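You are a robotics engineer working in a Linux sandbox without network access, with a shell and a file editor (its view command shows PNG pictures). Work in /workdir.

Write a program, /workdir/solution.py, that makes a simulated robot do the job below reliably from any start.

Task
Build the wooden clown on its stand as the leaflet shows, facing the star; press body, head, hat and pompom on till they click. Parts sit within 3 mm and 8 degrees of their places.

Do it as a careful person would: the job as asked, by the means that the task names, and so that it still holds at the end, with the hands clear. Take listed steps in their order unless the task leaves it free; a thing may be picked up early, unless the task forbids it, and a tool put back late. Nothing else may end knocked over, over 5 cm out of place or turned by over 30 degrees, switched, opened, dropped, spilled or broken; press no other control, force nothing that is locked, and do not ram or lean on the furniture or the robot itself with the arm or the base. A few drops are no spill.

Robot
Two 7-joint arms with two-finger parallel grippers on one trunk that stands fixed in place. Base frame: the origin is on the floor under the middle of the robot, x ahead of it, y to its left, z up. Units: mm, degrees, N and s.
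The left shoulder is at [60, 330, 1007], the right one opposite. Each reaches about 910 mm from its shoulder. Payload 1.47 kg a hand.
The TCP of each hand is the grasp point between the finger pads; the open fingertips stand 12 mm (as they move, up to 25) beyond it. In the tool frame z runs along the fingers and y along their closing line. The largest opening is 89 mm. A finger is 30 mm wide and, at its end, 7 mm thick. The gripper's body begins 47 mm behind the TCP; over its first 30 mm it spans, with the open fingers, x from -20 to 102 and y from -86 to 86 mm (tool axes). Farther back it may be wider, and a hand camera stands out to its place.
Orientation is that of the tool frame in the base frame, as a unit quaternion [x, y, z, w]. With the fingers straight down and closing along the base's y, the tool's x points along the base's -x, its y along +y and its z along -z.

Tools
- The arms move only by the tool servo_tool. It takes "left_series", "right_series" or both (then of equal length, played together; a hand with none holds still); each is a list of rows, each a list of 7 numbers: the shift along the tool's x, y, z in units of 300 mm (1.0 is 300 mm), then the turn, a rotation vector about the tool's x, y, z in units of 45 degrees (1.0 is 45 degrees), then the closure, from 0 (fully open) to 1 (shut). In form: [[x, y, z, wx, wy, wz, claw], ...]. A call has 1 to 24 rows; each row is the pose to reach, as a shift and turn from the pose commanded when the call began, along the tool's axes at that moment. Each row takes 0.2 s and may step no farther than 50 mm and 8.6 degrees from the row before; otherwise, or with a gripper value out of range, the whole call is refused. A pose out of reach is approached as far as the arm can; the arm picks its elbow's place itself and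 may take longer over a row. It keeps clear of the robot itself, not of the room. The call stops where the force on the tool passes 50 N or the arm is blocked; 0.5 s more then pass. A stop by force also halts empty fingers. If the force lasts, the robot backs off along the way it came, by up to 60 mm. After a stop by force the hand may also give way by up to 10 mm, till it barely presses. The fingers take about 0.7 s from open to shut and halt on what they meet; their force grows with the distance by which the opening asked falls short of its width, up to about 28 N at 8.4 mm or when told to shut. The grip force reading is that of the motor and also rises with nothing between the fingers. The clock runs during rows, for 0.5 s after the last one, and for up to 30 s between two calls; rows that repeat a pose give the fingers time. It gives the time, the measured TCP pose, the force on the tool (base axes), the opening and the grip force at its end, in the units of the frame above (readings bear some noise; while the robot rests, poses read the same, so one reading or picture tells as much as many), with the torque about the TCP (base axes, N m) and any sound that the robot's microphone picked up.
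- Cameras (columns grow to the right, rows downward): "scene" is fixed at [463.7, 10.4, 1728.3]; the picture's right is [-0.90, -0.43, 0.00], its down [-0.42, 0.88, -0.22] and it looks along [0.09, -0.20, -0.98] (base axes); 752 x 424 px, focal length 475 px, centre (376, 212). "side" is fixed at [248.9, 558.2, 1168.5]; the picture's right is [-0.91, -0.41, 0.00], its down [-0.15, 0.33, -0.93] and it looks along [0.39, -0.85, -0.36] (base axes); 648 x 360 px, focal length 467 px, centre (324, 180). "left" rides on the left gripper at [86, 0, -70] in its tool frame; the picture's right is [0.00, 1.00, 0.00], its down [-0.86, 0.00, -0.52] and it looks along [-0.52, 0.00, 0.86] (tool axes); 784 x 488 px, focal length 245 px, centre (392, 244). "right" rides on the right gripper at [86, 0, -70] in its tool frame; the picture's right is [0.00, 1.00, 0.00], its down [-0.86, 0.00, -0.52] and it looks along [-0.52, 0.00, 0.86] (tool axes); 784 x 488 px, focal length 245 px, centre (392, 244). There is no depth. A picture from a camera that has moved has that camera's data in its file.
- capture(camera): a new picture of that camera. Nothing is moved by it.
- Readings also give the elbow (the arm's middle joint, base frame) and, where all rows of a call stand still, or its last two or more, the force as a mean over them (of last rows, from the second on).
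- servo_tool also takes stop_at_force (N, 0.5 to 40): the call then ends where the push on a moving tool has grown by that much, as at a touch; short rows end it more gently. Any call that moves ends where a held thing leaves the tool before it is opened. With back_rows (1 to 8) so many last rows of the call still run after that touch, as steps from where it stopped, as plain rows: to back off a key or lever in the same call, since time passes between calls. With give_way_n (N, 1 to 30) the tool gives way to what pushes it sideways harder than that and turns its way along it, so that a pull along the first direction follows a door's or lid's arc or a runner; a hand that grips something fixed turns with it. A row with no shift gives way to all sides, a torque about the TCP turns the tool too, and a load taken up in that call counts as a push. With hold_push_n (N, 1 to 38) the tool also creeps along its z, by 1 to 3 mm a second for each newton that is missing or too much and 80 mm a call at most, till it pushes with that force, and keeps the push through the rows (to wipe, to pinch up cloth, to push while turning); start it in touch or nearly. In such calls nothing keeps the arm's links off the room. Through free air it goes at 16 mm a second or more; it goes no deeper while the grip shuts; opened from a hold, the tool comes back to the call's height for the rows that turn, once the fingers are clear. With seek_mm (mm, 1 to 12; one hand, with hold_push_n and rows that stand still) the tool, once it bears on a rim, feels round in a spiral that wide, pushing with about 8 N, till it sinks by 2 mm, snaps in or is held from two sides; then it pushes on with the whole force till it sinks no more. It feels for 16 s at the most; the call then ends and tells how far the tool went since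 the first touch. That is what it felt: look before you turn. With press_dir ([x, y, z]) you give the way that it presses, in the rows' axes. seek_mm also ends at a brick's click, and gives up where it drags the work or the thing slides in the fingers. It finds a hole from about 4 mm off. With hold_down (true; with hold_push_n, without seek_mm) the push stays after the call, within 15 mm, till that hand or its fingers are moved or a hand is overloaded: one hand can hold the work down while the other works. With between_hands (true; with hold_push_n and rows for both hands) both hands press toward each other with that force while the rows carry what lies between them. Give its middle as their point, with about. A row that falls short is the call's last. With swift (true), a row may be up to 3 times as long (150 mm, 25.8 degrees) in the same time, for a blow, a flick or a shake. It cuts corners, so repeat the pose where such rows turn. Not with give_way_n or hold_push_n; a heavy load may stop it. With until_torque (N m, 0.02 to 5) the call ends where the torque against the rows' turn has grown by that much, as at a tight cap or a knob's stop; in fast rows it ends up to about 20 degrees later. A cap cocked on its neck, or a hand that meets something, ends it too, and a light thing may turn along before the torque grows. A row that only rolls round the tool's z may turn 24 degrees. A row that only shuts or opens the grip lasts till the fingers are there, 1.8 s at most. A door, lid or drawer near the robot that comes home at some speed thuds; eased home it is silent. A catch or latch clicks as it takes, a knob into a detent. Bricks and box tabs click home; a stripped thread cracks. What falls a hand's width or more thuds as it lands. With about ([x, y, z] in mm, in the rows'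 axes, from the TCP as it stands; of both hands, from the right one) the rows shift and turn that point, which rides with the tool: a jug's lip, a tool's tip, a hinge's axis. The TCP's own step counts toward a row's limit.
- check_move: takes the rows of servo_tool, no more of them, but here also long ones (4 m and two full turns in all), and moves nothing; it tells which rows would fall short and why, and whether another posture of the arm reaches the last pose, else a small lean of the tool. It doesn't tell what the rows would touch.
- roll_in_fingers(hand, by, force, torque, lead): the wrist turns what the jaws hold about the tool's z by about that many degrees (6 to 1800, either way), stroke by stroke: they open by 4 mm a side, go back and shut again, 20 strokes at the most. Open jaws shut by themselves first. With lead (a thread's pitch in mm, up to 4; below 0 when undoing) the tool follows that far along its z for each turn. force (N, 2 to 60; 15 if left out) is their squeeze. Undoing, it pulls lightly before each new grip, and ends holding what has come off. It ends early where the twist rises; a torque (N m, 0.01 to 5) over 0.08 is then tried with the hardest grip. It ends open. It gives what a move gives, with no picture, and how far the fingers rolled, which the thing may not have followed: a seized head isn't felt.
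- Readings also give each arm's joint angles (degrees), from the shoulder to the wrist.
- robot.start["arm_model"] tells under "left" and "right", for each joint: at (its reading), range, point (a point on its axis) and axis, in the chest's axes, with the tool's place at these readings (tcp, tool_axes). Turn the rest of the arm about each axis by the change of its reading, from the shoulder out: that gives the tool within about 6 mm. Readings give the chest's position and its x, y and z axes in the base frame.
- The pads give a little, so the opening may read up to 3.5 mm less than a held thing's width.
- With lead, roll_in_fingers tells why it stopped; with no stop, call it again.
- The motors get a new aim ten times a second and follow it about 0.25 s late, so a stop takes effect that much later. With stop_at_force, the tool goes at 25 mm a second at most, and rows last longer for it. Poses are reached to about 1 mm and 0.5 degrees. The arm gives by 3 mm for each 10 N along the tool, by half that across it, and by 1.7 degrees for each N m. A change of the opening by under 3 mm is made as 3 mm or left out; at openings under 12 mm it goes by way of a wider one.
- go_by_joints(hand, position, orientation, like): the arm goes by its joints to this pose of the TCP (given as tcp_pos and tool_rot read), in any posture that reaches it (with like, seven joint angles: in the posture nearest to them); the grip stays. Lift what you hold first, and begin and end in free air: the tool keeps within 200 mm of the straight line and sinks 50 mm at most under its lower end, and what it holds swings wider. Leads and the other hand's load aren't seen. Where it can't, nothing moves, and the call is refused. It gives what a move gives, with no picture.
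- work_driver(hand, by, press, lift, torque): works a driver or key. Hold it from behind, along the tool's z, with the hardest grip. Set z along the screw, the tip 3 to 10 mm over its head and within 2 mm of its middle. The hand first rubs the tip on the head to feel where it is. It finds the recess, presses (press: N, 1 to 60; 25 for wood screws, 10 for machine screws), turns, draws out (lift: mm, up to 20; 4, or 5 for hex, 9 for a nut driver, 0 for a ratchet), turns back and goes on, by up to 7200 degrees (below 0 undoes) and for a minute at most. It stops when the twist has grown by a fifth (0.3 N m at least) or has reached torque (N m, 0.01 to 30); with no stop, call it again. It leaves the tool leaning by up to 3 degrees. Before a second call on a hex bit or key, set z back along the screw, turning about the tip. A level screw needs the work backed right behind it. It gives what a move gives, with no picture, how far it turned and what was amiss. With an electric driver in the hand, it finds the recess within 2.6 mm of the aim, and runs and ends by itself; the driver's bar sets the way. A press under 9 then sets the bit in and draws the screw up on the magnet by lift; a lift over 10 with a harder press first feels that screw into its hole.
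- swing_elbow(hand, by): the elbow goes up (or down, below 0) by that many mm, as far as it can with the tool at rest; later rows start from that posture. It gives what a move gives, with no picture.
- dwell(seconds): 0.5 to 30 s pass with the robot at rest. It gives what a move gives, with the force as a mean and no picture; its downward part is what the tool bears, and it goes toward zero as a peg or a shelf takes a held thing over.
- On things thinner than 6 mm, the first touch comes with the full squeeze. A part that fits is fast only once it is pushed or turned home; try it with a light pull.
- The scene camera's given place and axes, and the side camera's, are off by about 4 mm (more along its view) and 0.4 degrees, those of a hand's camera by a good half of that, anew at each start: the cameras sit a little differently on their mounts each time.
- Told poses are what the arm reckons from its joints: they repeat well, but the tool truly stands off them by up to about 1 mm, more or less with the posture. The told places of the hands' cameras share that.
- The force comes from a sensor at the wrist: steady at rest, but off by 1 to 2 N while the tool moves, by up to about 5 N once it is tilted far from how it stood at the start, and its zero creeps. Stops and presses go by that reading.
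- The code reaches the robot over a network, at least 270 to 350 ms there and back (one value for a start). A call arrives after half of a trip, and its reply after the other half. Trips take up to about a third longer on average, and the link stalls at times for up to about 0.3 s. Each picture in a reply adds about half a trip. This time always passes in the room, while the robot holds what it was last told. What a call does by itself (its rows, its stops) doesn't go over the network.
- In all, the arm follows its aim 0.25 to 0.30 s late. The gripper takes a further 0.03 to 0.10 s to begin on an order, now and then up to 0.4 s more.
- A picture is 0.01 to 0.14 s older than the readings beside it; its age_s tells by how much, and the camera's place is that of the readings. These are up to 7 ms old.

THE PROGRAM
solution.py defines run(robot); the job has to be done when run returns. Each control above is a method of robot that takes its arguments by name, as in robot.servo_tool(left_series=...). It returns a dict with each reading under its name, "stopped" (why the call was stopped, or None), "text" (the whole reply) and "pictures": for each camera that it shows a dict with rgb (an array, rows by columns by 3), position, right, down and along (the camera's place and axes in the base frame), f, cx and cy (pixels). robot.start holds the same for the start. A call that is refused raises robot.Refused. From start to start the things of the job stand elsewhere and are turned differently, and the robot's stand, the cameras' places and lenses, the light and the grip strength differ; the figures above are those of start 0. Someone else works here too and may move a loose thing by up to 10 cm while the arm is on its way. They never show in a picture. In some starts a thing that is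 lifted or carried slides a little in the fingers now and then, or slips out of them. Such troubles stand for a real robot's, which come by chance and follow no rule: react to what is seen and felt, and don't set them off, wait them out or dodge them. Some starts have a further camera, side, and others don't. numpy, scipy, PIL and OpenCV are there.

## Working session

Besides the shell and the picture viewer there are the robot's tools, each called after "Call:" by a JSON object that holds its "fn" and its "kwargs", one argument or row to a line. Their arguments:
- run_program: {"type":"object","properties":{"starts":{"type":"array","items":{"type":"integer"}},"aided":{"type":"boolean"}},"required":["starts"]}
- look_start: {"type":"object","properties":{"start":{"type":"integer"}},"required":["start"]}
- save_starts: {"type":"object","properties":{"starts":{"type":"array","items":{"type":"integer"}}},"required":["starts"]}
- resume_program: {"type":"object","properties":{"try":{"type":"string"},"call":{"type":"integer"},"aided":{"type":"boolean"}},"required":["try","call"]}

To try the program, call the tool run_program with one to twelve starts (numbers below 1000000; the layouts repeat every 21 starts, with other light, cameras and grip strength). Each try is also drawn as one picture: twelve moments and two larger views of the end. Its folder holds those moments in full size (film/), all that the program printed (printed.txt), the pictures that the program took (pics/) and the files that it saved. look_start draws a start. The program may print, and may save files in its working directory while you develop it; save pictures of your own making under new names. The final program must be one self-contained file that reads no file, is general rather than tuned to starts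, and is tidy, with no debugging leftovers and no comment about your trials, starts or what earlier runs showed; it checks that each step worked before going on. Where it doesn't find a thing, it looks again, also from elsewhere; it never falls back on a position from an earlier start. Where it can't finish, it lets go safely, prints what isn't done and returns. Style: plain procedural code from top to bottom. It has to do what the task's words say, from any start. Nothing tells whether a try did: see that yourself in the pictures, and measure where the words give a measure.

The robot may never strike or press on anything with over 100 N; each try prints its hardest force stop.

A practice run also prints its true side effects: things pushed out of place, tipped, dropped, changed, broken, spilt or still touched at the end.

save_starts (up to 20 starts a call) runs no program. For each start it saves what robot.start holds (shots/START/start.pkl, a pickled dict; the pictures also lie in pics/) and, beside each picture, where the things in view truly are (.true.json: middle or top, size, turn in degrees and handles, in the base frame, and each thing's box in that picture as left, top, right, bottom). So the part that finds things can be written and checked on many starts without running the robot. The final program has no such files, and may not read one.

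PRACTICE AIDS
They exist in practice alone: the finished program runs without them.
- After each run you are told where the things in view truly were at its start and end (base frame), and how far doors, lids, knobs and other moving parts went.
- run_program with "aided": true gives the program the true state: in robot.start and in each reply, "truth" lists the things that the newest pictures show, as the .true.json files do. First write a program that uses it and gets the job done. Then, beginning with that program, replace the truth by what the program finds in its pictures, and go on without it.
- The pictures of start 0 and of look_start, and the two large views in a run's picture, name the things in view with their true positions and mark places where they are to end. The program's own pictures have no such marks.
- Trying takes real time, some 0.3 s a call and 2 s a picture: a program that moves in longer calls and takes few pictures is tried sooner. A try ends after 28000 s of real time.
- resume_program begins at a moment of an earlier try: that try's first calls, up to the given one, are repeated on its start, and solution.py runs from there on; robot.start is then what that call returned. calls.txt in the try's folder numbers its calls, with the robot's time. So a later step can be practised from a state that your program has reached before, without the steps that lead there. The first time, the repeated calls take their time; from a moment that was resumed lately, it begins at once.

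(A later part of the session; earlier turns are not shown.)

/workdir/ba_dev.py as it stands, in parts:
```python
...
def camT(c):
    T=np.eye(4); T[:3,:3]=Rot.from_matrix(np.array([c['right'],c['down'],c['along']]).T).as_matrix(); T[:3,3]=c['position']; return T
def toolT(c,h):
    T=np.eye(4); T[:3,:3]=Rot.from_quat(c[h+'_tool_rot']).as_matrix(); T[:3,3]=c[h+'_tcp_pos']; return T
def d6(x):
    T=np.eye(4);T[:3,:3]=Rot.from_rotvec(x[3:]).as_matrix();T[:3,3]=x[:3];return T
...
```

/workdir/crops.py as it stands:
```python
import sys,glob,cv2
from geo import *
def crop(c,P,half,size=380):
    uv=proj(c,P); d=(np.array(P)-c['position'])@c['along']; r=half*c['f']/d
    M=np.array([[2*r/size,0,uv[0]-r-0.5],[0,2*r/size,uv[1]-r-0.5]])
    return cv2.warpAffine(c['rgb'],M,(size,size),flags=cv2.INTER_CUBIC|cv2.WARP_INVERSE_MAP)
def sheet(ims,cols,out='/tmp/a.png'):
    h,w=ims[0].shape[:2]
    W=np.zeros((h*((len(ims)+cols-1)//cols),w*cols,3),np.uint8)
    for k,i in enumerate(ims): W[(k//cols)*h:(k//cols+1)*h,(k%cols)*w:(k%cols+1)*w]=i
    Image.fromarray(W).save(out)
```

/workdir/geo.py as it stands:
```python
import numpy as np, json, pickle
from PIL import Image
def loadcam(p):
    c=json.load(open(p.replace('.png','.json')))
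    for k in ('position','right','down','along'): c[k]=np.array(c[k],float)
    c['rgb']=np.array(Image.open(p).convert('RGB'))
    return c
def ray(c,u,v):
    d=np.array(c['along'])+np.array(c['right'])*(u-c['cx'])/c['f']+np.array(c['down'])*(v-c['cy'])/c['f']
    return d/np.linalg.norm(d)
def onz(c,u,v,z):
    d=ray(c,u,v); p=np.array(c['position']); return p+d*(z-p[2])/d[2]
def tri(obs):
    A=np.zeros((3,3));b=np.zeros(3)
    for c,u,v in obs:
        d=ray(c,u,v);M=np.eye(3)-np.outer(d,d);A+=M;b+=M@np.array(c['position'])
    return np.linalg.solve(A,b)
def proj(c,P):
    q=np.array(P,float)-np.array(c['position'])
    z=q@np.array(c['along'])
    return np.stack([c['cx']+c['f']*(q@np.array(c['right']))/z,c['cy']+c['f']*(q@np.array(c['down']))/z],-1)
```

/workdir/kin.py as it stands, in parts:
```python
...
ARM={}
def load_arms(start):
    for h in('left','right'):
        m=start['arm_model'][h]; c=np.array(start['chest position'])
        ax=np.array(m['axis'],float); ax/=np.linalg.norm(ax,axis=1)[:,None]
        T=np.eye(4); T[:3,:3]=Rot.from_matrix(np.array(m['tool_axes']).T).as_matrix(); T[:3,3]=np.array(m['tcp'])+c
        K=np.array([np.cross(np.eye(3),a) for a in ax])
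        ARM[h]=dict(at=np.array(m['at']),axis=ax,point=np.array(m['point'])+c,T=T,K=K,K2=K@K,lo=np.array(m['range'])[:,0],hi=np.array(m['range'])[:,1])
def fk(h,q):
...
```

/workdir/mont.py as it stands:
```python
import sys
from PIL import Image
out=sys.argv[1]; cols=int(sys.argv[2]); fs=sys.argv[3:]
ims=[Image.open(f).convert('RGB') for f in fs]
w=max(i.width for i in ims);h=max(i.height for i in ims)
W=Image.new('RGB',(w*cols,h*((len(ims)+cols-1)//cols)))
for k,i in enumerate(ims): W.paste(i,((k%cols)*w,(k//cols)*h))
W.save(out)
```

View /tmp/a.png

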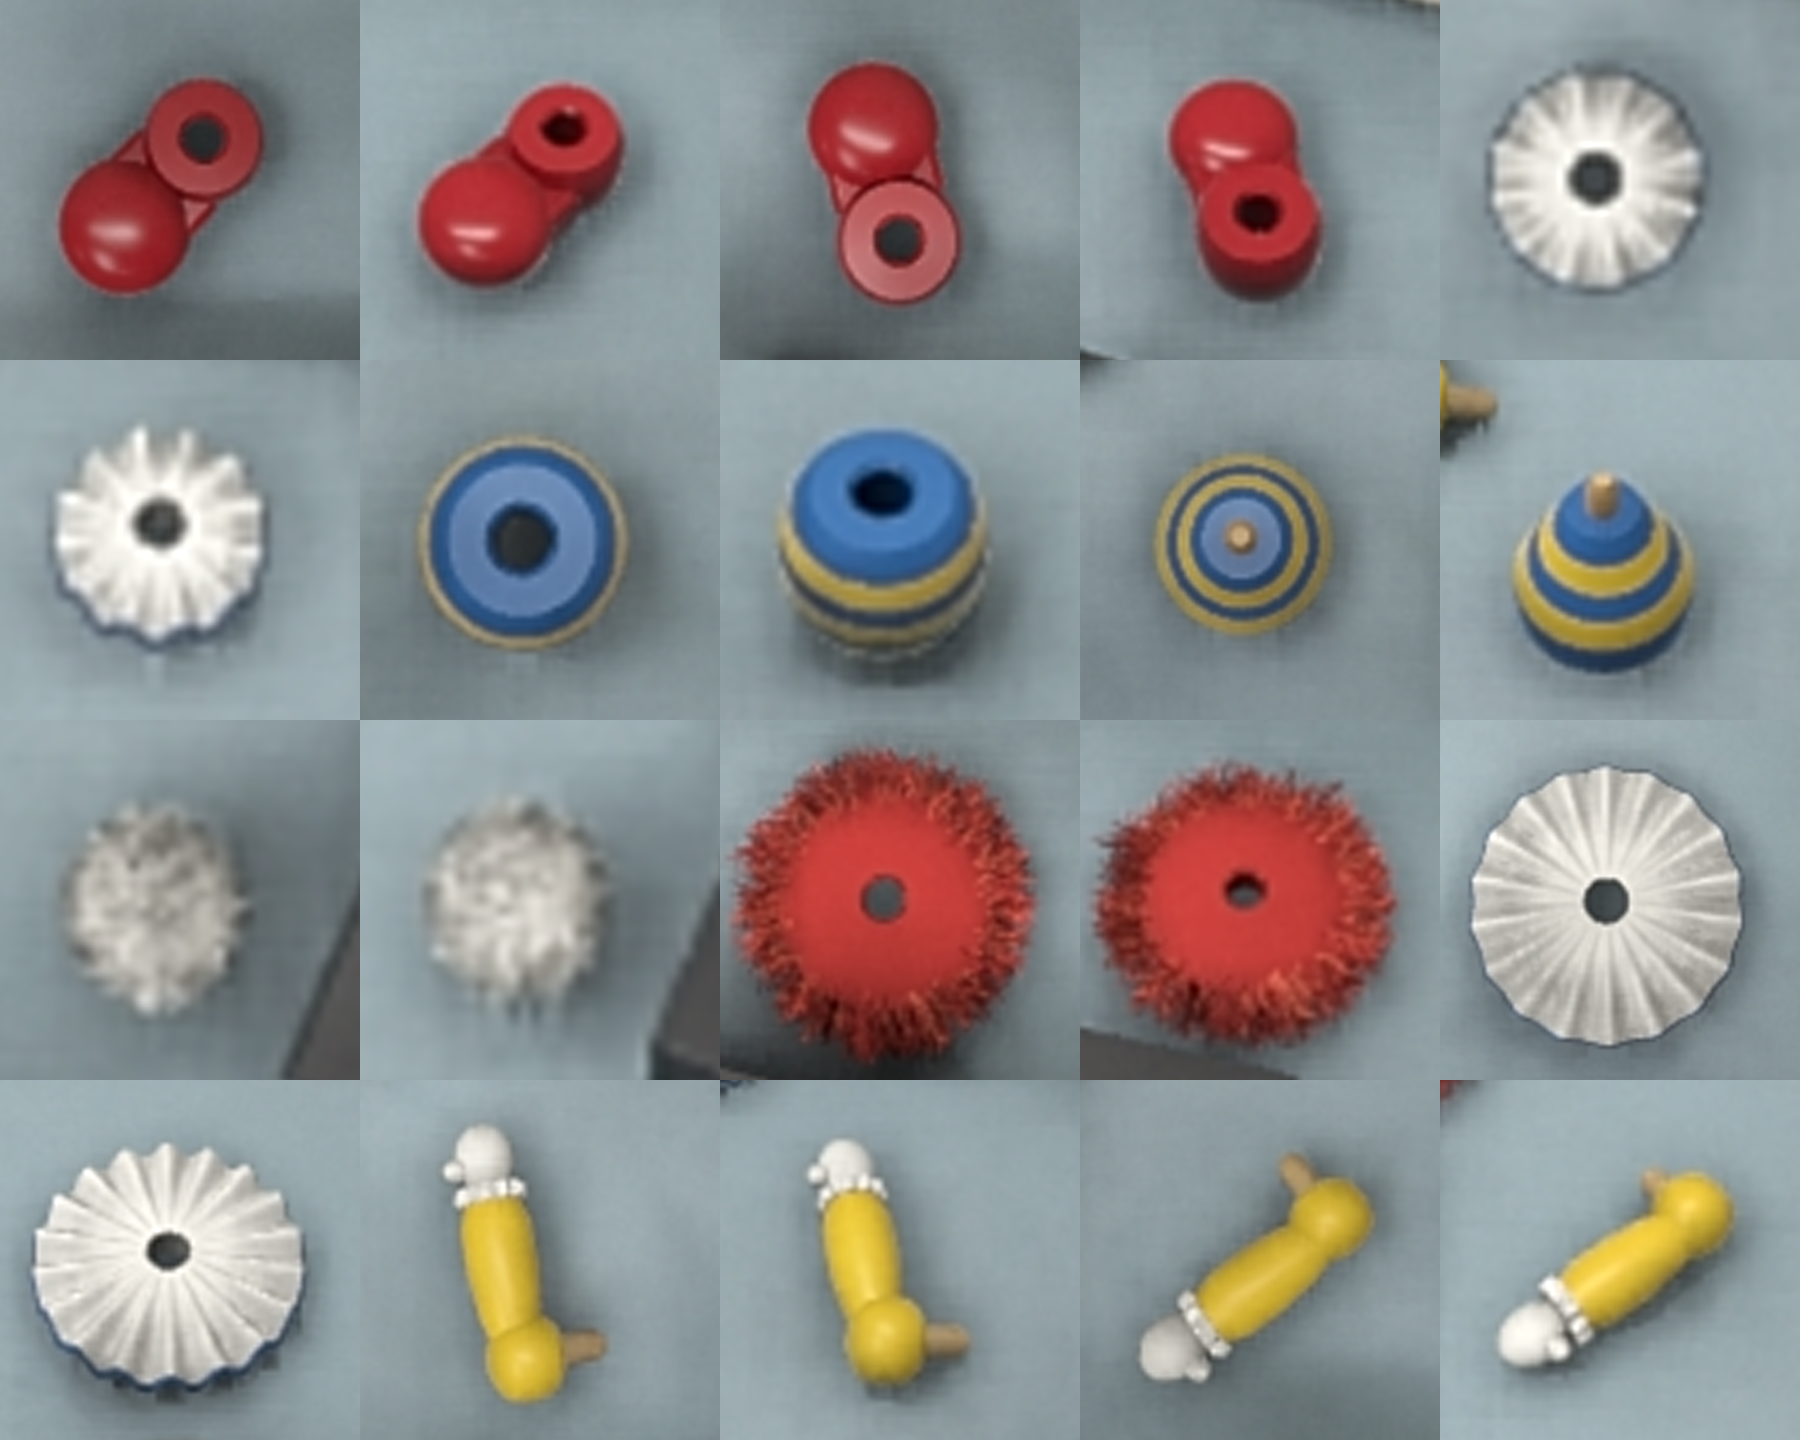

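```bash
cd /workdir; python3 mont.py /tmp/a.png 2 runs/004_start12/grip[0-3].png runs/004_start12/grip0_0.75.png runs/004_start12/grip1_0.75.png; python3 - <<'E'
import json,glob
for f in sorted(glob.glob('/workdir/runs/004_start12/grip*.json')):
    c=json.load(open(f)); print(f[-16:],c['position'],c['left_tcp_pos'],c['left_tool_rot'],c['left_width'],c['right_tcp_pos'],c['right_tool_rot'],c['right_width'])
E
```

```text
art12/grip0.json [551.2, 75.0, 1109.4] [559.8, 60.1, 1000.4] [0.752, -0.432, 0.431, 0.249] 88.9 [600.1, -89.8, 929.9] [0.951, 0.256, 0.166, -0.045] 88.9
2/grip0_0.5.json [551.2, 74.9, 1109.5] [559.8, 59.9, 1000.3] [0.752, -0.432, 0.431, 0.249] 88.9 [600.1, -90.1, 930.0] [0.951, 0.255, 0.167, -0.044] 44.6
/grip0_0.75.json [551.2, 74.9, 1109.5] [559.8, 59.9, 1000.3] [0.752, -0.432, 0.431, 0.249] 88.9 [600.1, -90.1, 930.0] [0.951, 0.255, 0.167, -0.044] 21.6
2/grip0_1.0.json [551.2, 74.9, 1109.5] [559.8, 59.9, 1000.3] [0.752, -0.432, 0.431, 0.249] 88.9 [600.1, -90.1, 930.0] [0.951, 0.255, 0.167, -0.044] 0.0
art12/grip1.json [551.2, 74.9, 1109.4] [559.8, 59.9, 1000.4] [0.752, -0.432, 0.431, 0.249] 88.9 [599.8, -90.1, 930.0] [0.853, -0.492, 0.086, -0.15] 88.9
2/grip1_0.5.json [551.2, 74.9, 1109.5] [559.8, 59.9, 1000.3] [0.752, -0.432, 0.431, 0.249] 88.9 [599.7, -90.1, 929.9] [0.854, -0.491, 0.086, -0.151] 44.3
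/grip1_0.75.json [551.2, 74.9, 1109.5] [559.8, 59.9, 1000.3] [0.752, -0.432, 0.431, 0.249] 88.9 [599.7, -90.1, 929.9] [0.854, -0.491, 0.086, -0.151] 22.3
2/grip1_1.0.json [551.2, 74.9, 1109.5] [559.8, 59.9, 1000.3] [0.752, -0.432, 0.431, 0.249] 88.9 [599.7, -90.1, 929.9] [0.854, -0.491, 0.086, -0.151] 0.0
art12/grip2.json [551.2, 74.9, 1109.5] [559.8, 59.9, 1000.3] [0.752, -0.432, 0.431, 0.249] 88.9 [600.0, -89.9, 929.7] [0.493, 0.852, 0.152, 0.087] 88.9
art12/grip3.json [551.2, 74.9, 1109.5] [559.8, 59.9, 1000.3] [0.752, -0.432, 0.431, 0.249] 88.9 [600.3, -90.3, 930.4] [-0.416, 0.893, 0.015, 0.171] 88.9
```

View /tmp/a.png

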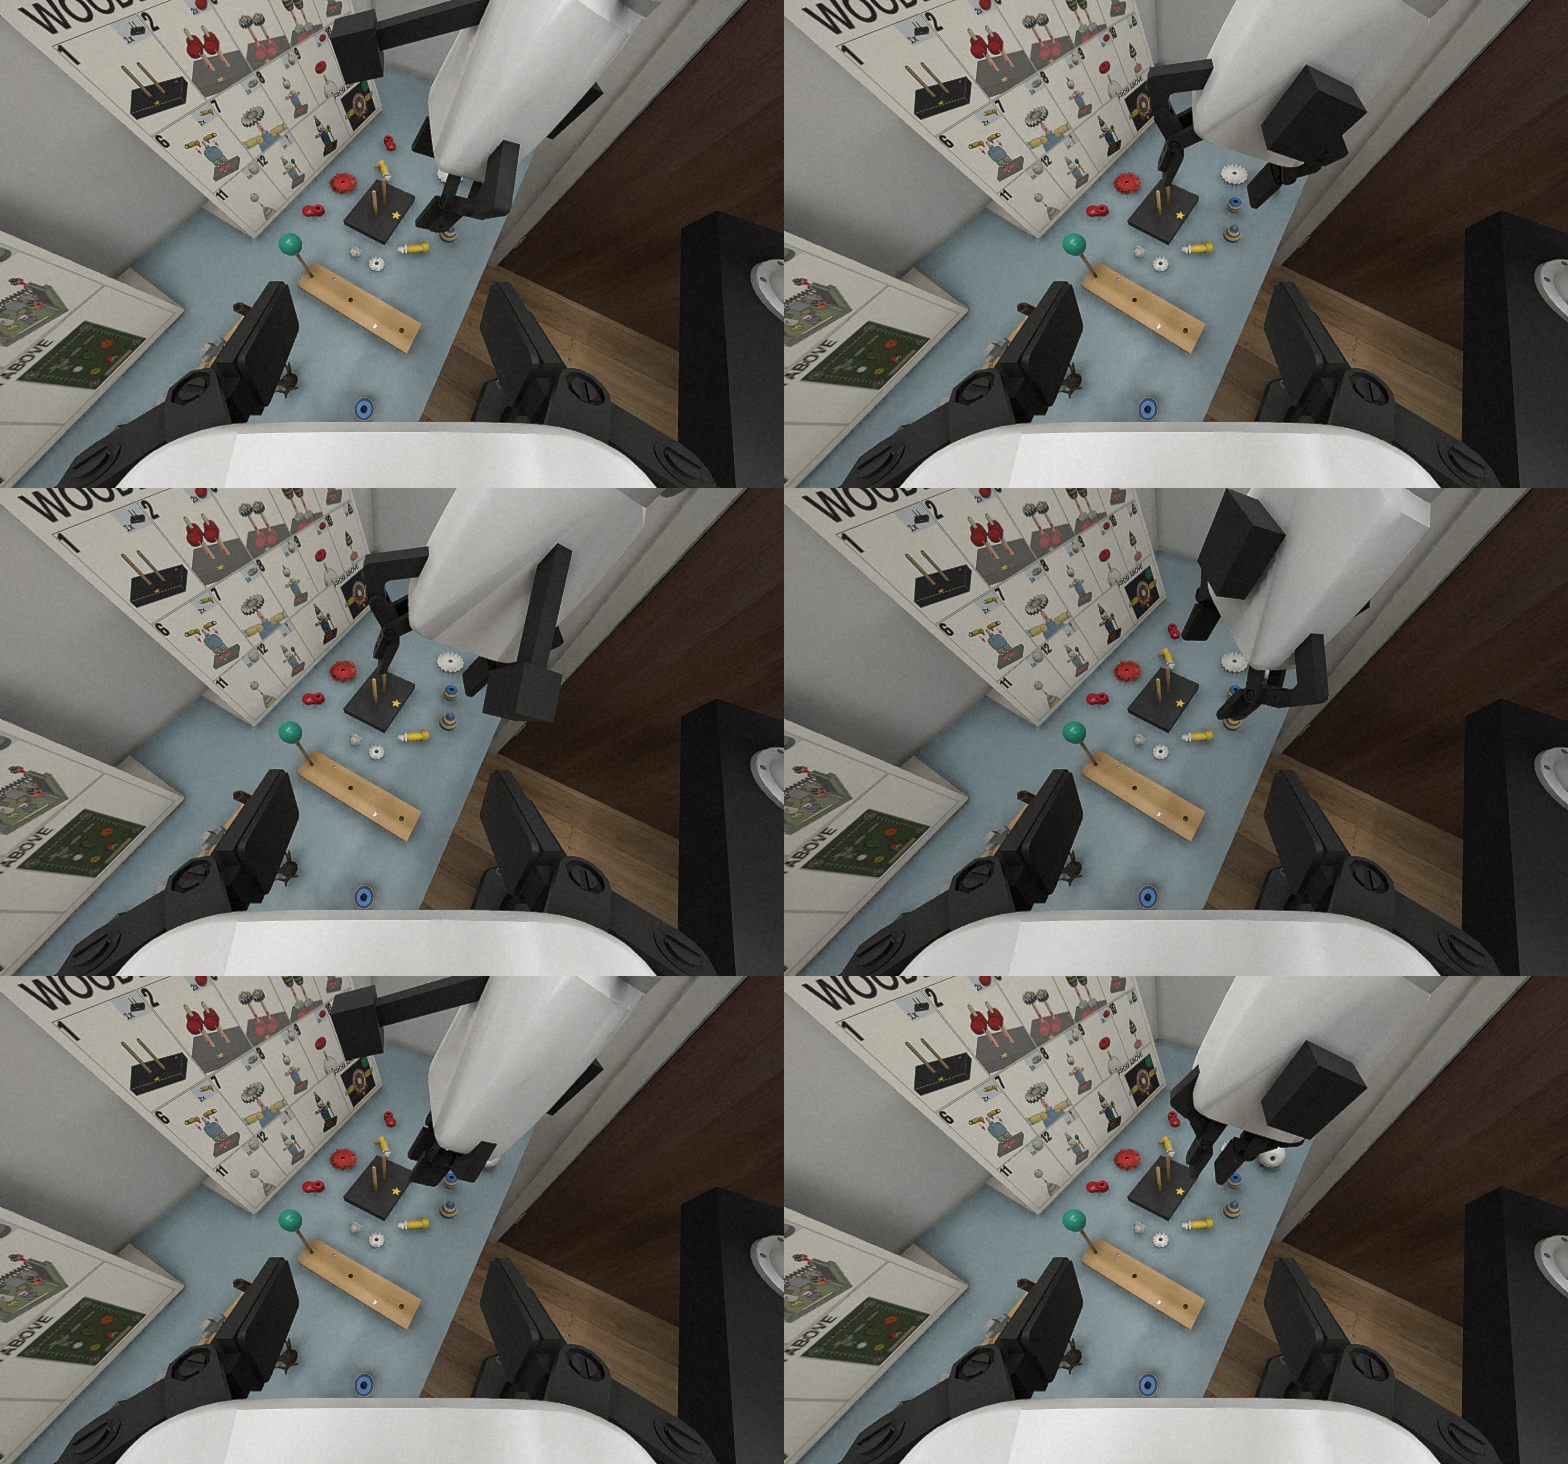

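```bash
cd /workdir; ls shots/3 shots/3/pics; python3 - <<'E'
import subprocess
fs=[f'shots/{i}/pics/000_right.png' for i in range(20)]
from PIL import Image
W=Image.new('RGB',(392*5,244*4))
for k,f in enumerate(fs): W.paste(Image.open(f).resize((392,244),Image.LANCZOS),((k%5)*392,(k//5)*244))
W.save('/tmp/a.png')
fs=[f'shots/{i}/pics/000_scene.png' for i in range(20)]
W=Image.new('RGB',(490*4,276*5))
for k,f in enumerate(fs): W.paste(Image.open(f).resize((490,276),Image.LANCZOS),((k%4)*490,(k//4)*276))
W.save('/tmp/b.png')
E
```

```text
shots/3:
pics
start.pkl

shots/3/pics:
000_left.json
000_left.png
000_left.true.json
000_right.json
000_right.png
000_right.true.json
000_scene.json
000_scene.png
000_scene.true.json
000_side.json
000_side.png
000_side.true.json
```

View /tmp/b.png

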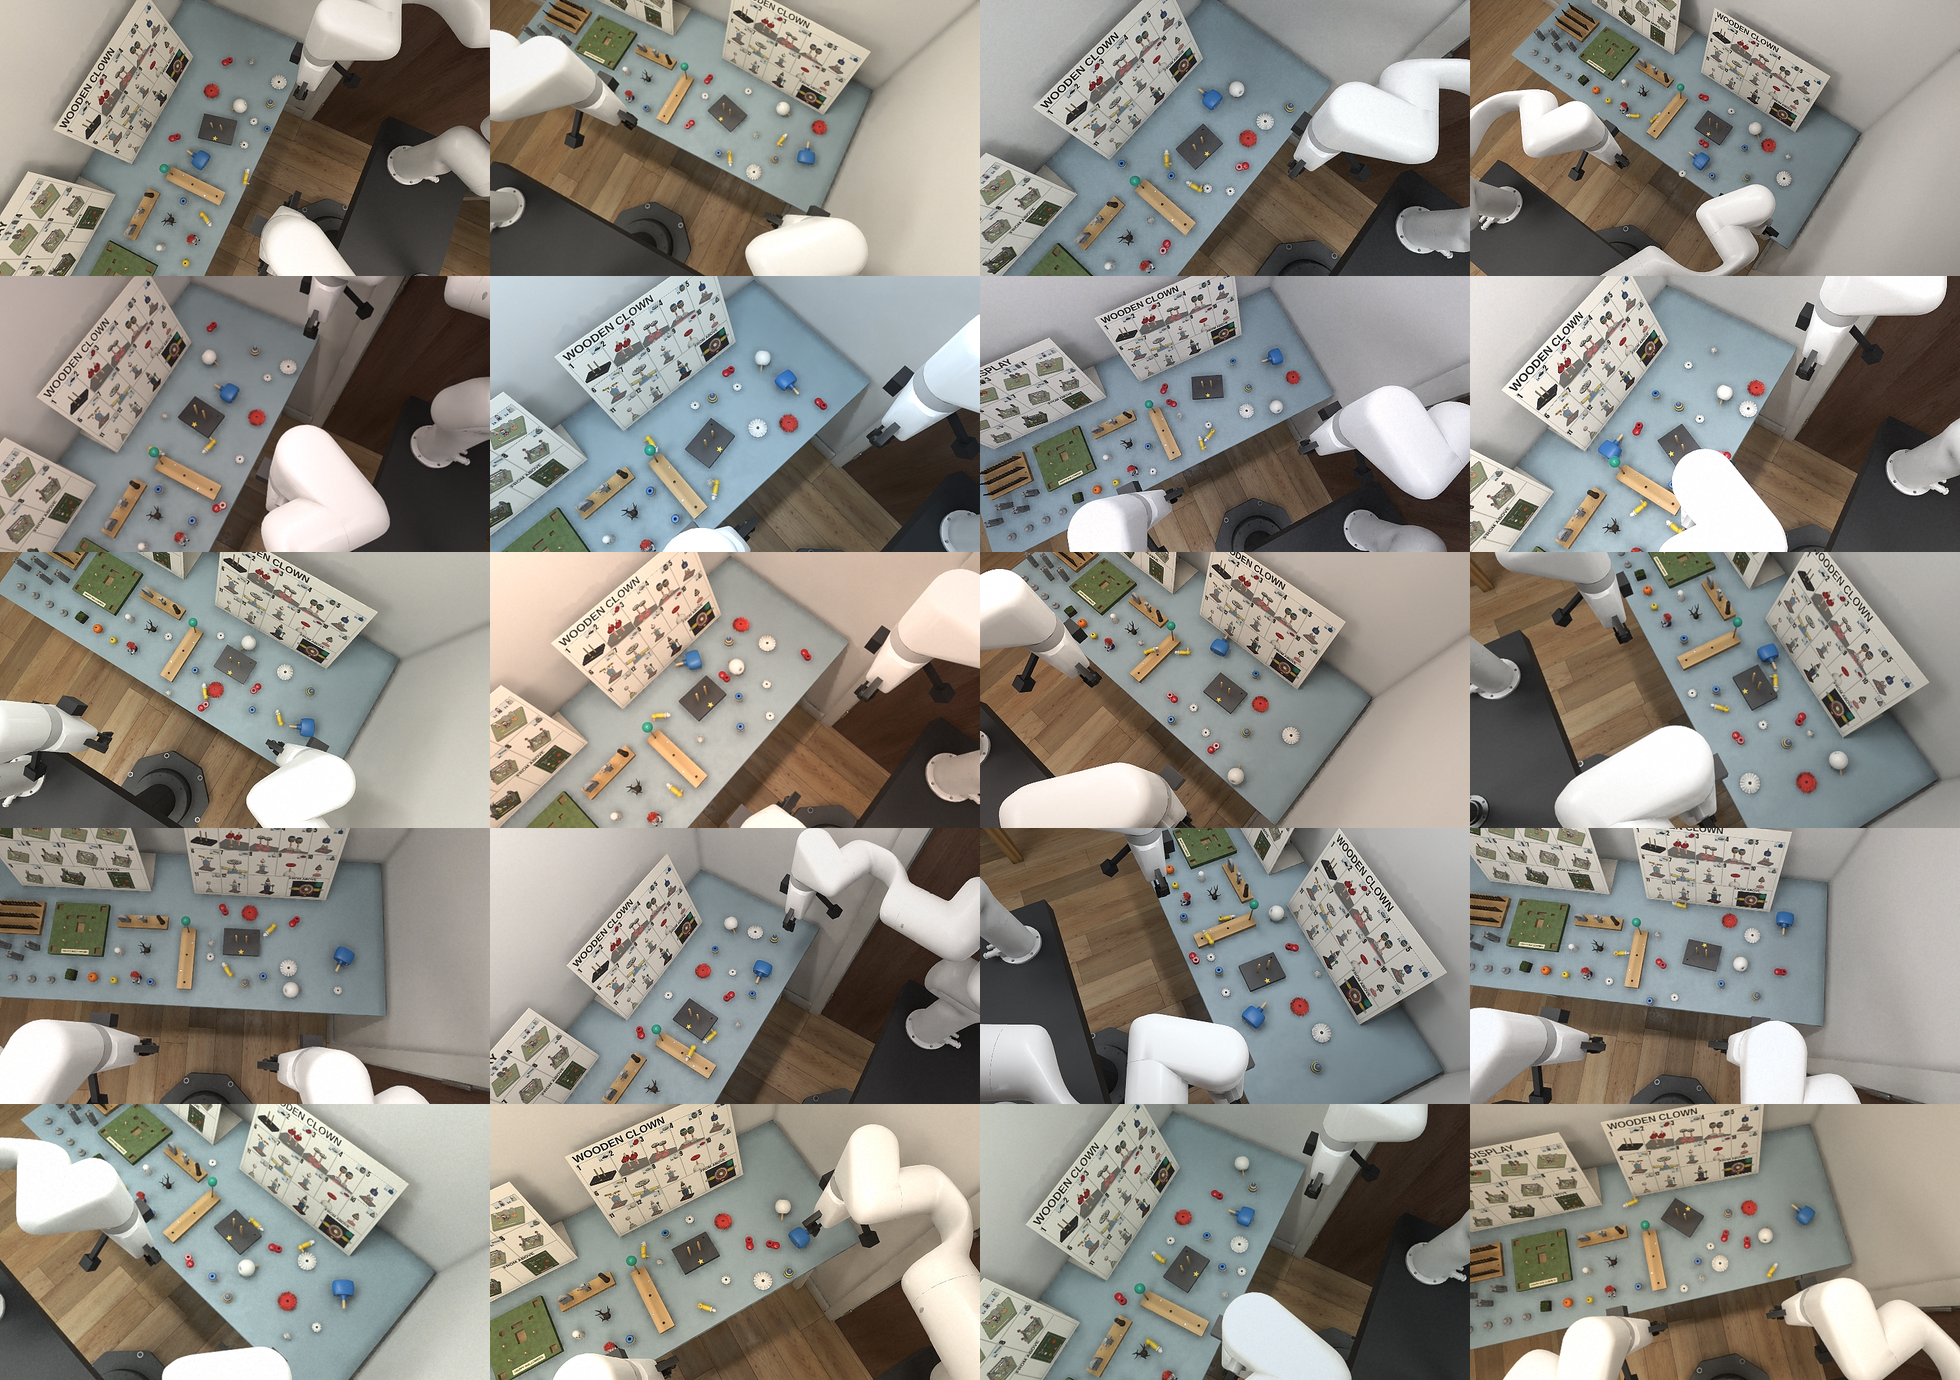

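```bash
cd /workdir; python3 - <<'E'
import pickle,json,numpy as np
from kin import *
np.set_printoptions(precision=1,suppress=True,linewidth=200)
for i in range(20):
    s=pickle.load(open(f'shots/{i}/start.pkl','rb'))
    T=json.load(open(f'shots/{i}/pics/000_scene.true.json'))
    if isinstance(T,dict): T=T.get('things',T)
    st=[t for t in T if 'stand' in t['name']]
    print(i,s['left_tcp_pos'],s['left_joint angles'],s['right_tcp_pos'],s['right_joint angles'],s['chest position'],[(t['centre'][:2],t['yaw']) for t in st], len(T))
load_arms(s)
print(s.keys())
for h in ('left','right'):
    T,P,W=fk(h,np.zeros(7)); print(P[0],W[0],T[0],ARM[h]['lo'],ARM[h]['hi'])
E
```

```text
0 [390.6, 29.6, 1081.2] [37.1, -6.2, 4.8, 105.0, 0.5, 81.2, -138.1] [463.1, -341.6, 1000.4] [64.1, -27.5, -56.1, 124.8, -23.6, 72.9, -161.4] [-0.0, -0.1, 1007.0] [([660.0, -175.0], -168.0)] 16
1 [462.8, 10.2, 1065.6] [26.5, 7.1, 12.9, 92.4, -1.6, 80.6, -140.4] [416.7, -486.8, 1061.7] [-66.5, -22.1, 35.3, 118.8, 12.8, 79.9, 144.5] [-0.0, -0.0, 1007.0] [([677.0, -168.0], -107.0)] 16
2 [373.7, 116.7, 1070.3] [46.9, -19.7, -10.5, 119.4, -3.6, 80.0, -142.4] [442.0, -227.4, 1016.4] [68.2, -23.9, -45.5, 124.6, -17.5, 73.4, -149.6] [-0.2, -0.1, 1007.0] [([680.0, -122.0], -96.0)] 16
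3 [390.7, 29.2, 1052.6] [32.4, -6.5, 9.3, 109.9, 1.1, 76.4, -138.6] [463.0, -369.8, 1033.5] [-64.3, -23.8, 49.5, 120.2, 18.4, 76.5, 158.2] [0.1, 0.1, 1006.9] [([700.0, -95.0], -90.0)] 16
4 [388.4, 48.1, 1054.0] [32.7, -9.2, 7.3, 112.5, 1.2, 76.6, -140.4] [490.8, -373.9, 1020.6] [-65.6, -15.5, 53.9, 117.1, 12.9, 72.7, 163.3] [-0.0, -0.1, 1007.0] [([698.0, -105.0], 173.0)] 16
5 [440.2, 143.4, 1065.0] [47.5, -11.6, -19.2, 112.4, -3.8, 78.6, -150.5] [395.3, -240.2, 1072.1] [20.3, -25.6, -4.2, 124.2, -1.8, 81.4, -163.2] [0.0, -0.1, 1007.0] [([669.0, -18.0], -80.0)] 16
6 [431.0, 167.1, 1070.4] [39.7, -14.8, -13.8, 114.9, -3.6, 79.6, -153.1] [393.3, -244.3, 1081.8] [20.5, -26.1, -4.6, 123.0, -2.1, 83.1, -163.4] [-0.1, 0.0, 1007.0] [([726.0, -87.0], -112.0)] 16
7 [458.7, 61.3, 1014.2] [29.2, 0.6, 4.9, 108.4, -0.1, 71.0, -146.0] [427.6, -311.7, 1057.5] [42.6, -26.3, -31.8, 123.1, -13.8, 80.1, -163.8] [0.1, -0.0, 1006.8] [([631.0, -70.0], 158.0)] 16
8 [376.4, 108.2, 1068.6] [60.6, -19.6, -21.3, 118.5, -7.1, 79.9, -138.3] [547.2, -315.4, 1009.1] [-99.8, -27.0, 87.8, 106.3, 27.9, 76.5, 160.7] [-0.0, 0.0, 1007.0] [([700.0, -45.0], -90.0)] 16
9 [373.1, 117.1, 1067.2] [60.7, -21.4, -21.8, 120.0, -7.9, 80.0, -138.4] [386.0, -255.5, 1058.9] [20.3, -28.4, -5.8, 128.4, -2.8, 79.9, -164.3] [-0.0, -0.1, 1006.7] [([706.0, -52.0], -92.0)] 16
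10 [454.9, 85.7, 1049.4] [28.3, -3.0, 3.4, 106.8, 0.2, 76.2, -148.4] [382.4, -260.6, 1095.9] [-59.5, -48.5, 43.6, 119.9, 31.6, 98.3, 157.9] [0.1, -0.1, 1007.1] [([698.0, -131.0], -89.0)] 16
11 [433.7, 160.7, 1007.1] [39.4, -13.1, -13.8, 123.7, -3.3, 69.1, -152.8] [419.7, -254.1, 1082.2] [23.8, -21.8, -9.6, 119.3, -3.6, 82.3, -164.6] [0.1, 0.0, 1007.2] [([700.0, -45.0], -90.0)] 16
12 [386.8, 63.7, 1094.1] [33.1, -10.9, 5.4, 107.7, 1.0, 83.2, -141.6] [368.2, -279.8, 1084.2] [53.2, -39.2, -29.9, 126.2, -18.3, 89.1, -150.5] [0.0, -0.0, 1007.0] [([700.0, -145.0], -90.0)] 16
13 [505.1, 591.6, 1016.7] [-1.9, 8.6, -30.9, 99.7, 4.6, 72.9, 146.1] [541.5, -326.4, 998.5] [-98.6, -25.8, 86.9, 109.1, 26.8, 74.2, 160.0] [-0.0, 0.1, 1006.9] [([678.0, 11.0], 176.0)] 16
14 [493.7, 198.7, 995.1] [27.6, -4.3, -10.4, 117.0, -0.8, 67.2, -162.5] [447.3, -290.8, 998.2] [-66.0, -36.7, 58.2, 126.8, 31.4, 77.0, 158.4] [0.0, 0.1, 1007.0] [([683.0, -47.0], -1.0)] 16
15 [372.4, 120.3, 1076.6] [60.8, -21.6, -21.9, 118.6, -8.0, 81.7, -138.5] [399.7, -234.0, 1059.6] [19.9, -24.5, -3.3, 125.4, -1.4, 79.2, -162.7] [0.1, 0.1, 1007.0] [([677.0, -88.0], 83.0)] 16
16 [459.9, 48.3, 999.8] [26.9, 2.7, 8.5, 108.4, -0.3, 69.0, -144.5] [430.1, -316.6, 1013.0] [-65.6, -39.5, 52.7, 128.1, 30.9, 80.0, 153.9] [0.0, -0.0, 1006.8] [([697.0, -9.0], -94.0)] 16
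17 [426.7, 179.5, 1011.8] [38.8, -16.1, -14.8, 125.6, -4.3, 70.1, -153.9] [530.0, -322.9, 995.0] [-93.1, -24.7, 82.8, 112.2, 25.7, 72.8, 160.9] [0.1, 0.1, 1006.9] [([700.0, -45.0], -90.0)] 16
18 [439.8, 144.2, 1027.9] [34.9, -10.8, -8.0, 118.3, -1.8, 72.5, -152.7] [443.1, -285.7, 989.6] [28.1, -18.1, -19.4, 130.5, -6.4, 66.7, -167.9] [0.0, -0.1, 1007.3] [([672.0, -6.0], -96.0)] 16
19 [435.9, 156.2, 1021.2] [75.8, -18.1, -45.0, 120.6, -13.3, 72.8, -143.8] [409.5, -214.2, 1026.3] [31.0, -21.8, -10.9, 128.3, -4.1, 73.2, -157.9] [0.1, -0.0, 1007.1] [([756.0, 7.0], 45.0)] 16
dict_keys(['stopped', 'text', 'time', 'left_tcp_pos', 'left_tool_rot', 'left_force', 'left_moment', 'left_width', 'left_grasp_force', 'left_joint angles', 'left_elbow', 'right_tcp_pos', 'right_tool_rot', 'right_force', 'right_moment', 'right_width', 'right_grasp_force', 'right_joint angles', 'right_elbow', 'chest position', 'chest axes', 'pictures', 'arm_model'])
[[  60.1  330.  1007.1]
 [  60.1  330.  1007.1]
 [  60.2  330.  1300.1]
 [ 112.6  330.  1300.1]
 [  35.1  330.  1642.6]
 [  35.1  330.  1642.6]
 [ -40.9  330.  1739.6]] [[ 0.  0. -1.]
 [ 0.  1.  0.]
 [-0. -0. -1.]
 [-0.  1.  0.]
 [-0.  0. -1.]
 [-0.  1.  0.]
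 [-0.  0. -1.]] [[  -1.    -0.     0.   -40.8]
 [   0.    -1.    -0.   329.9]
 [   0.    -0.     1.  1889.4]
 [   0.     0.     0.     1. ]] [-175. -116. -175.   -3. -175.  -95. -175.] [175. 118. 175. 181. 175. 178. 175.]
[[  60.1 -330.  1007.1]
 [  60.1 -330.  1007.1]
 [  60.1 -330.  1300.1]
 [ 112.6 -330.  1300.1]
 [  35.2 -330.1 1642.6]
 [  35.2 -330.1 1642.6]
 [ -40.8 -330.  1739.5]] [[ 0.  0.  1.]
 [ 0.  1.  0.]
 [ 0. -0.  1.]
 [ 0.  1.  0.]
 [ 0. -0.  1.]
 [ 0.  1. -0.]
 [ 0. -0.  1.]] [[  -1.    -0.     0.   -40.8]
 [   0.    -1.    -0.  -330. ]
 [   0.    -0.     1.  1889.3]
 [   0.     0.     0.     1. ]] [-175. -116. -175.   -3. -175.  -95. -175.] [175. 118. 175. 181. 175. 178. 175.]
```

```bash
cd /workdir; cat > /tmp/c1.py <<'E'
import sys,glob,cv2; sys.path.insert(0,'/workdir')
from geo import *
ims=[]
fs=['runs/006_start12/stand0.png','runs/006_start12/stand3.png','runs/003_start0/stand0.png','runs/005_start12/calL7.png']+[f'shots/{i}/pics/000_scene.png' for i in (1,4,9,10)]
for f in fs:
    c=loadcam(f); H,W=c['rgb'].shape[:2]
    u,v=np.meshgrid(np.arange(W)+.5,np.arange(H)+.5)
    d=c['along']+c['right']*((u-c['cx'])/c['f'])[...,None]+c['down']*((v-c['cy'])/c['f'])[...,None]
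    P=c['position']+d*((740-c['position'][2])/d[...,2])[...,None]
    m=(P[...,0]>500)&(P[...,0]<840)&(P[...,1]>-470)&(P[...,1]<200)&(d[...,2]<0)
    if 'scene' not in f: m[420:]=0
    rgb=cv2.GaussianBlur(c['rgb'].astype(np.float32),(0,0),0.7)[m]
    t=np.median(rgb,0); print(f,t)
    L=np.log(rgb/t+0.05)-np.log(1.05)
    a=L[:,0]-L[:,1];b=L[:,2]-L[:,1];l=L.mean(1)
    im=np.full((450,450,3),30,np.uint8)
    x=np.clip(150+a*150,0,449).astype(int);y=np.clip(150-b*150,0,449).astype(int)
    im[y,x]=np.clip(rgb/t*[140,160,168],0,255)
    im2=np.full((450,450,3),30,np.uint8)
    x=np.clip(200+(a-b)*400,0,449).astype(int);y=np.clip(120-l*150,0,449).astype(int)
    im2[y,x]=np.clip(rgb/t*[140,160,168]*1.2+20,0,255)
    ims+=[im,im2]
from crops import sheet
sheet(ims,4)
E
python3 /tmp/c1.py
```

```text
runs/006_start12/stand0.png [127.31859 141.97307 142.42953]
runs/006_start12/stand3.png [134.8371  149.38736 152.24303]
runs/003_start0/stand0.png [107.04912 116.03852 109.93601]
runs/005_start12/calL7.png [113.50246 125.69428 126.68349]
shots/1/pics/000_scene.png [154.21239 164.52295 159.15788]
shots/4/pics/000_scene.png [131.18436 135.63245 135.62477]
shots/9/pics/000_scene.png [183.17444 179.55406 169.01436]
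shots/10/pics/000_scene.png [141.20435 146.63574 144.17117]
```

View /tmp/a.png

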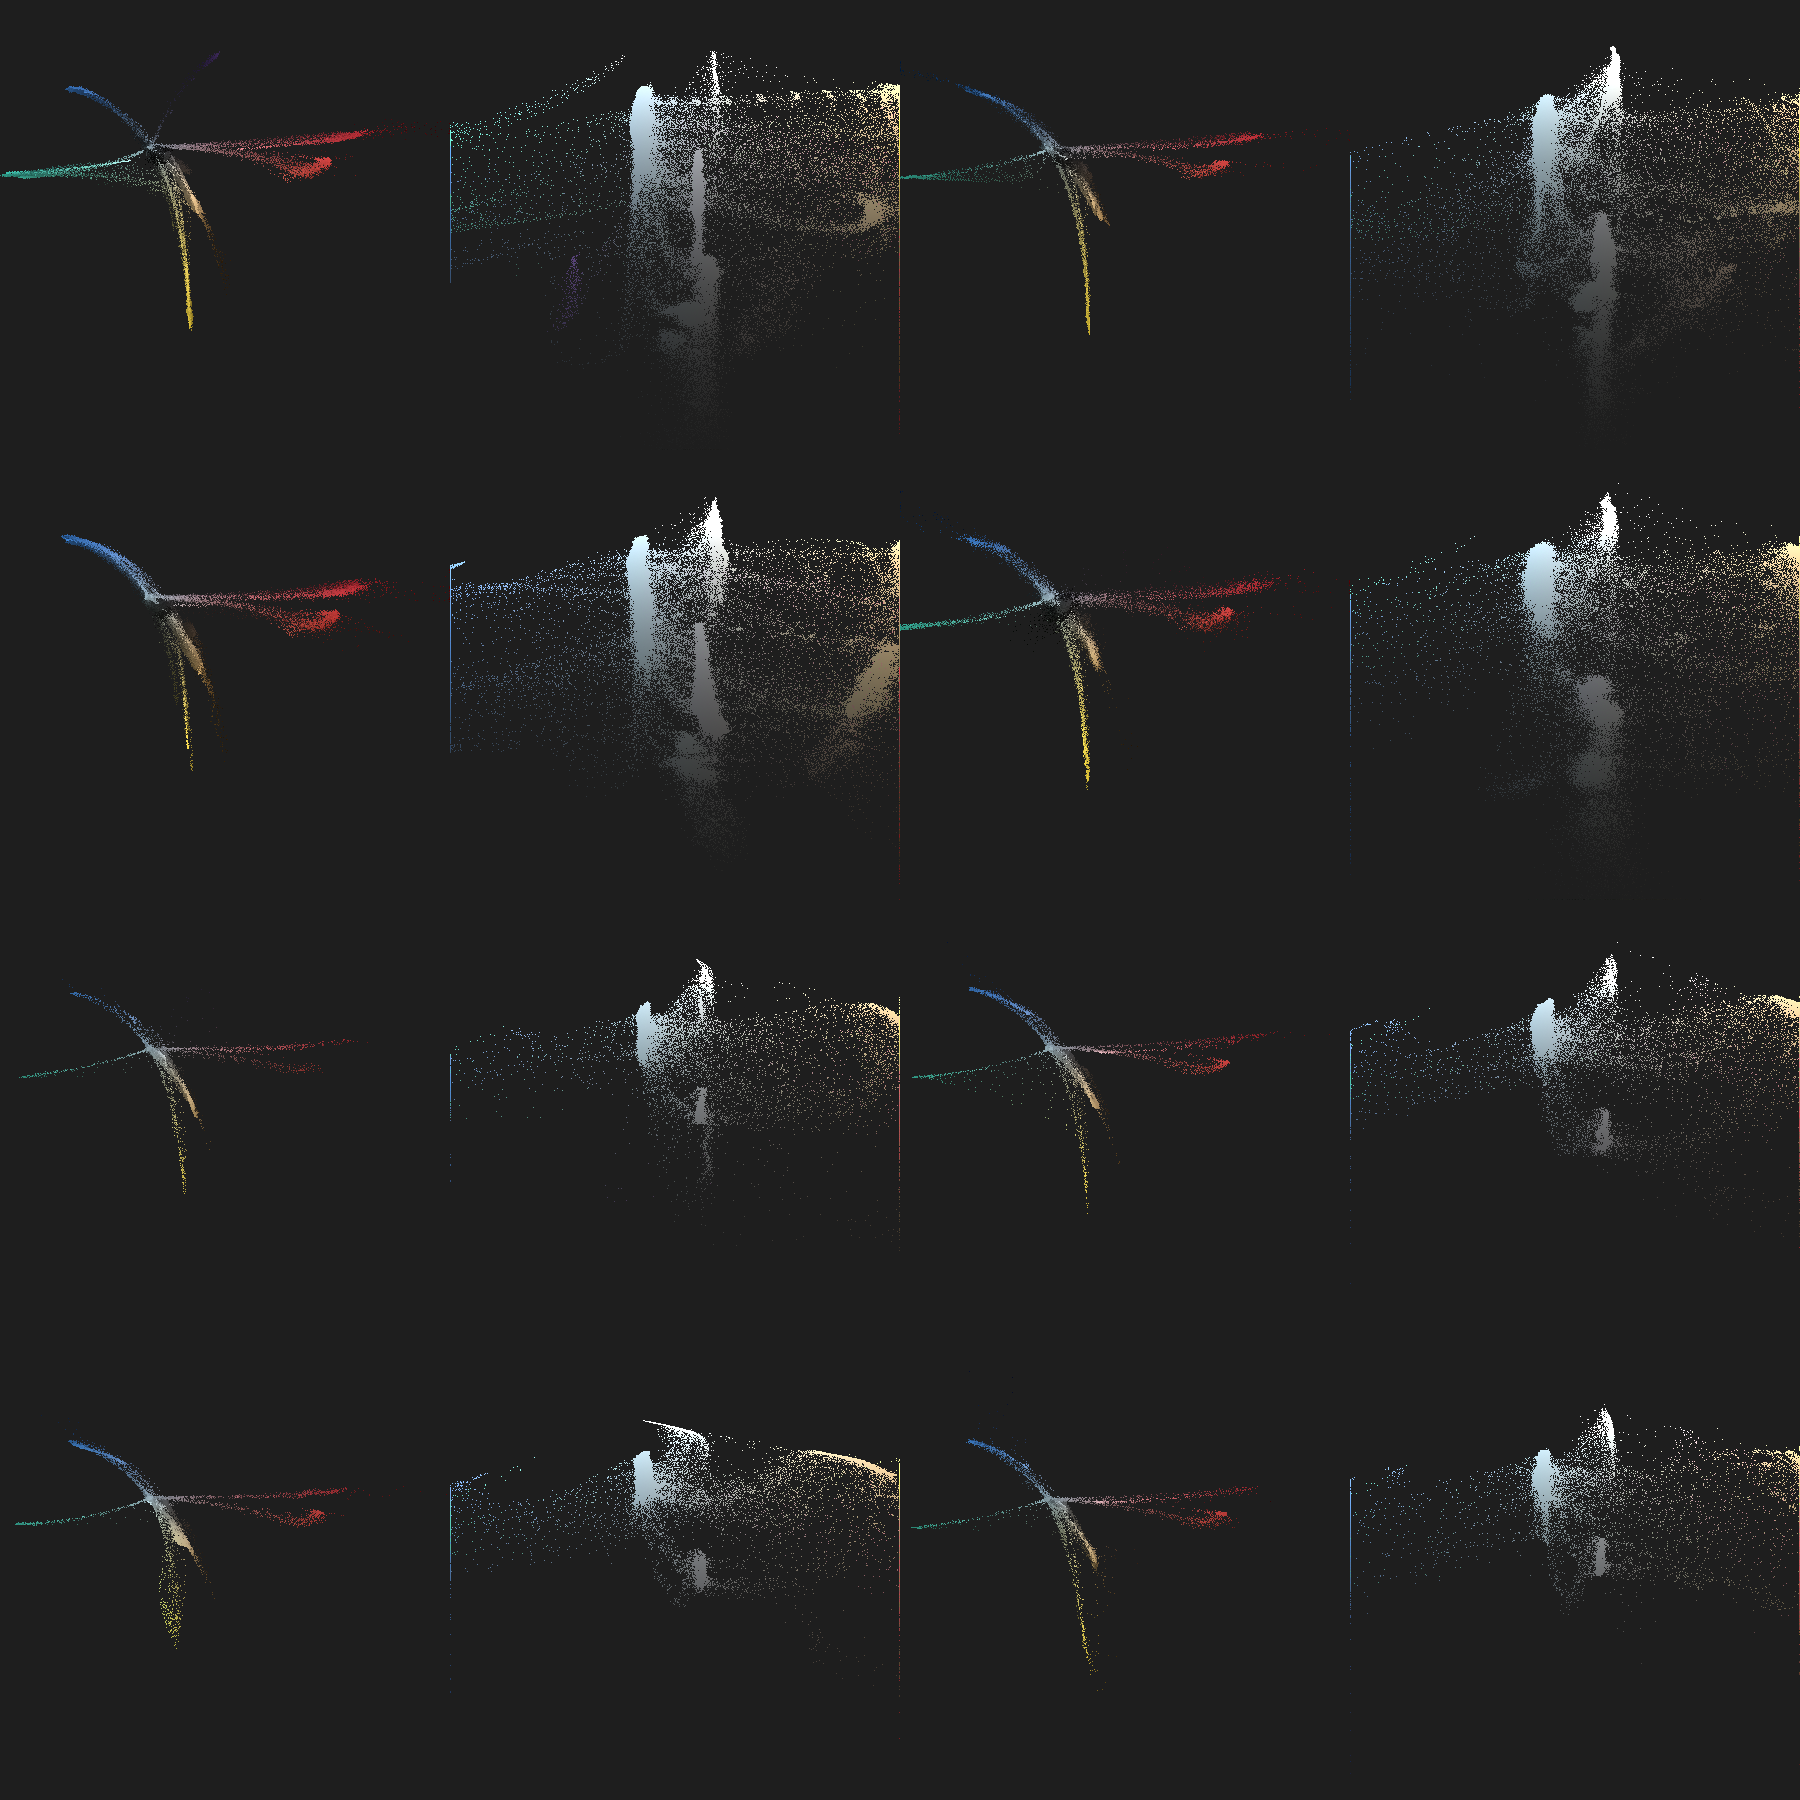

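```bash
mkdir -p /workdir/src && cd /workdir && cat > /tmp/h1.py <<'E'
import sys,glob,cv2; sys.path.insert(0,'/workdir')
from geo import *
from ba_dev import camT,toolT,d6
from crops import sheet
def tipz(w): return 12+np.sqrt(55**2-(35.465-(88.9-w)/2)**2)-42.04
def fr(a,b):
    return np.array([(x,y,s[4]) for s in (a,b) for x in s[:2] for y in s[2:4]],float)
def hand(w):
    t=tipz(w);h=w/2
    F=[fr((-15,15,h,h+7,t),(-16,16,h,h+9,t-38)),
       fr((-12,12,h+7,h+8,t-12),(-13,13,h+2,h+20,t-40)),
       fr((-13,13,h+2,h+20,t-40),(-13,13,h+6,h+34,t-62)),
       fr((-8,8,h+18,h+42,t-56),(-8,8,30,h+42,-100)),
       fr((-13,13,h+4,h+18,t-48),(-13,13,12,28,-76))]
    F+= [f*[1,-1,1] for f in F]
    F+=[fr((-20,20,-40,40,-47),(-38,38,-50,50,-110)),fr((-38,38,-50,50,-110),(-38,38,-40,40,-150)),
        fr((70,102,-15,15,-68),(70,115,-15,15,-105)),fr((-55,-25,-16,16,-80),(-55,-25,-16,16,-130))]
    return F
ims=[]
for f,ctr,half in [('runs/004_start12/grip0.png',-70,130),('runs/004_start12/grip1.png',-70,130),('runs/004_start12/grip2.png',-70,130),('runs/004_start12/grip1_0.75.png',-70,130),
  ('runs/005_start12/head_side3.png',-20,70),('runs/005_start12/arm_side0.png',-20,70),('runs/005_start12/frill_side1.png',-20,70),('runs/005_start12/frill_side2.png',-20,70),('runs/005_start12/frill_side3.png',-20,70),('runs/005_start12/frill_side0.png',-20,70),('runs/005_start12/frill_side4.png',-20,70),('runs/005_start12/frill_held1.png',-10,50)]:
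    c=loadcam(f); T=toolT(c,'right'); C=camT(c)
    if 'held' in f: C=C@d6(np.r_[1.9,-1,-3.2,0,0,0])
    M=np.linalg.inv(C)@T
    def pr(V):
        q=V@M[:3,:3].T+M[:3,3]; return q[:,:2]/q[:,2:]*c['f']+[c['cx'],c['cy']],q[:,2]
    uv,d=pr(np.array([[0,0,ctr]])); r=half*c['f']/d[0]; size=500; k=size/2/r
    A=np.array([[1/k,0,uv[0,0]-r-.5],[0,1/k,uv[0,1]-r-.5]])
    im=cv2.warpAffine((255*(c['rgb']/255)**.55).astype(np.uint8),A,(size,size),flags=cv2.INTER_CUBIC|cv2.WARP_INVERSE_MAP)
    for j,V in enumerate(hand(c['right_width'])):
        u,z=pr(V)
        if z.min()<5: continue
        p=((u-uv[0]+r)*k).astype(np.int32)
        cv2.polylines(im,[cv2.convexHull(p)],True,[(255,0,0),(0,255,0),(0,128,255),(255,255,0),(255,0,255)][j%5],1)
    ims.append(im)
sheet(ims,4)
E
python3 /tmp/h1.py
```

```text
(no output)
```

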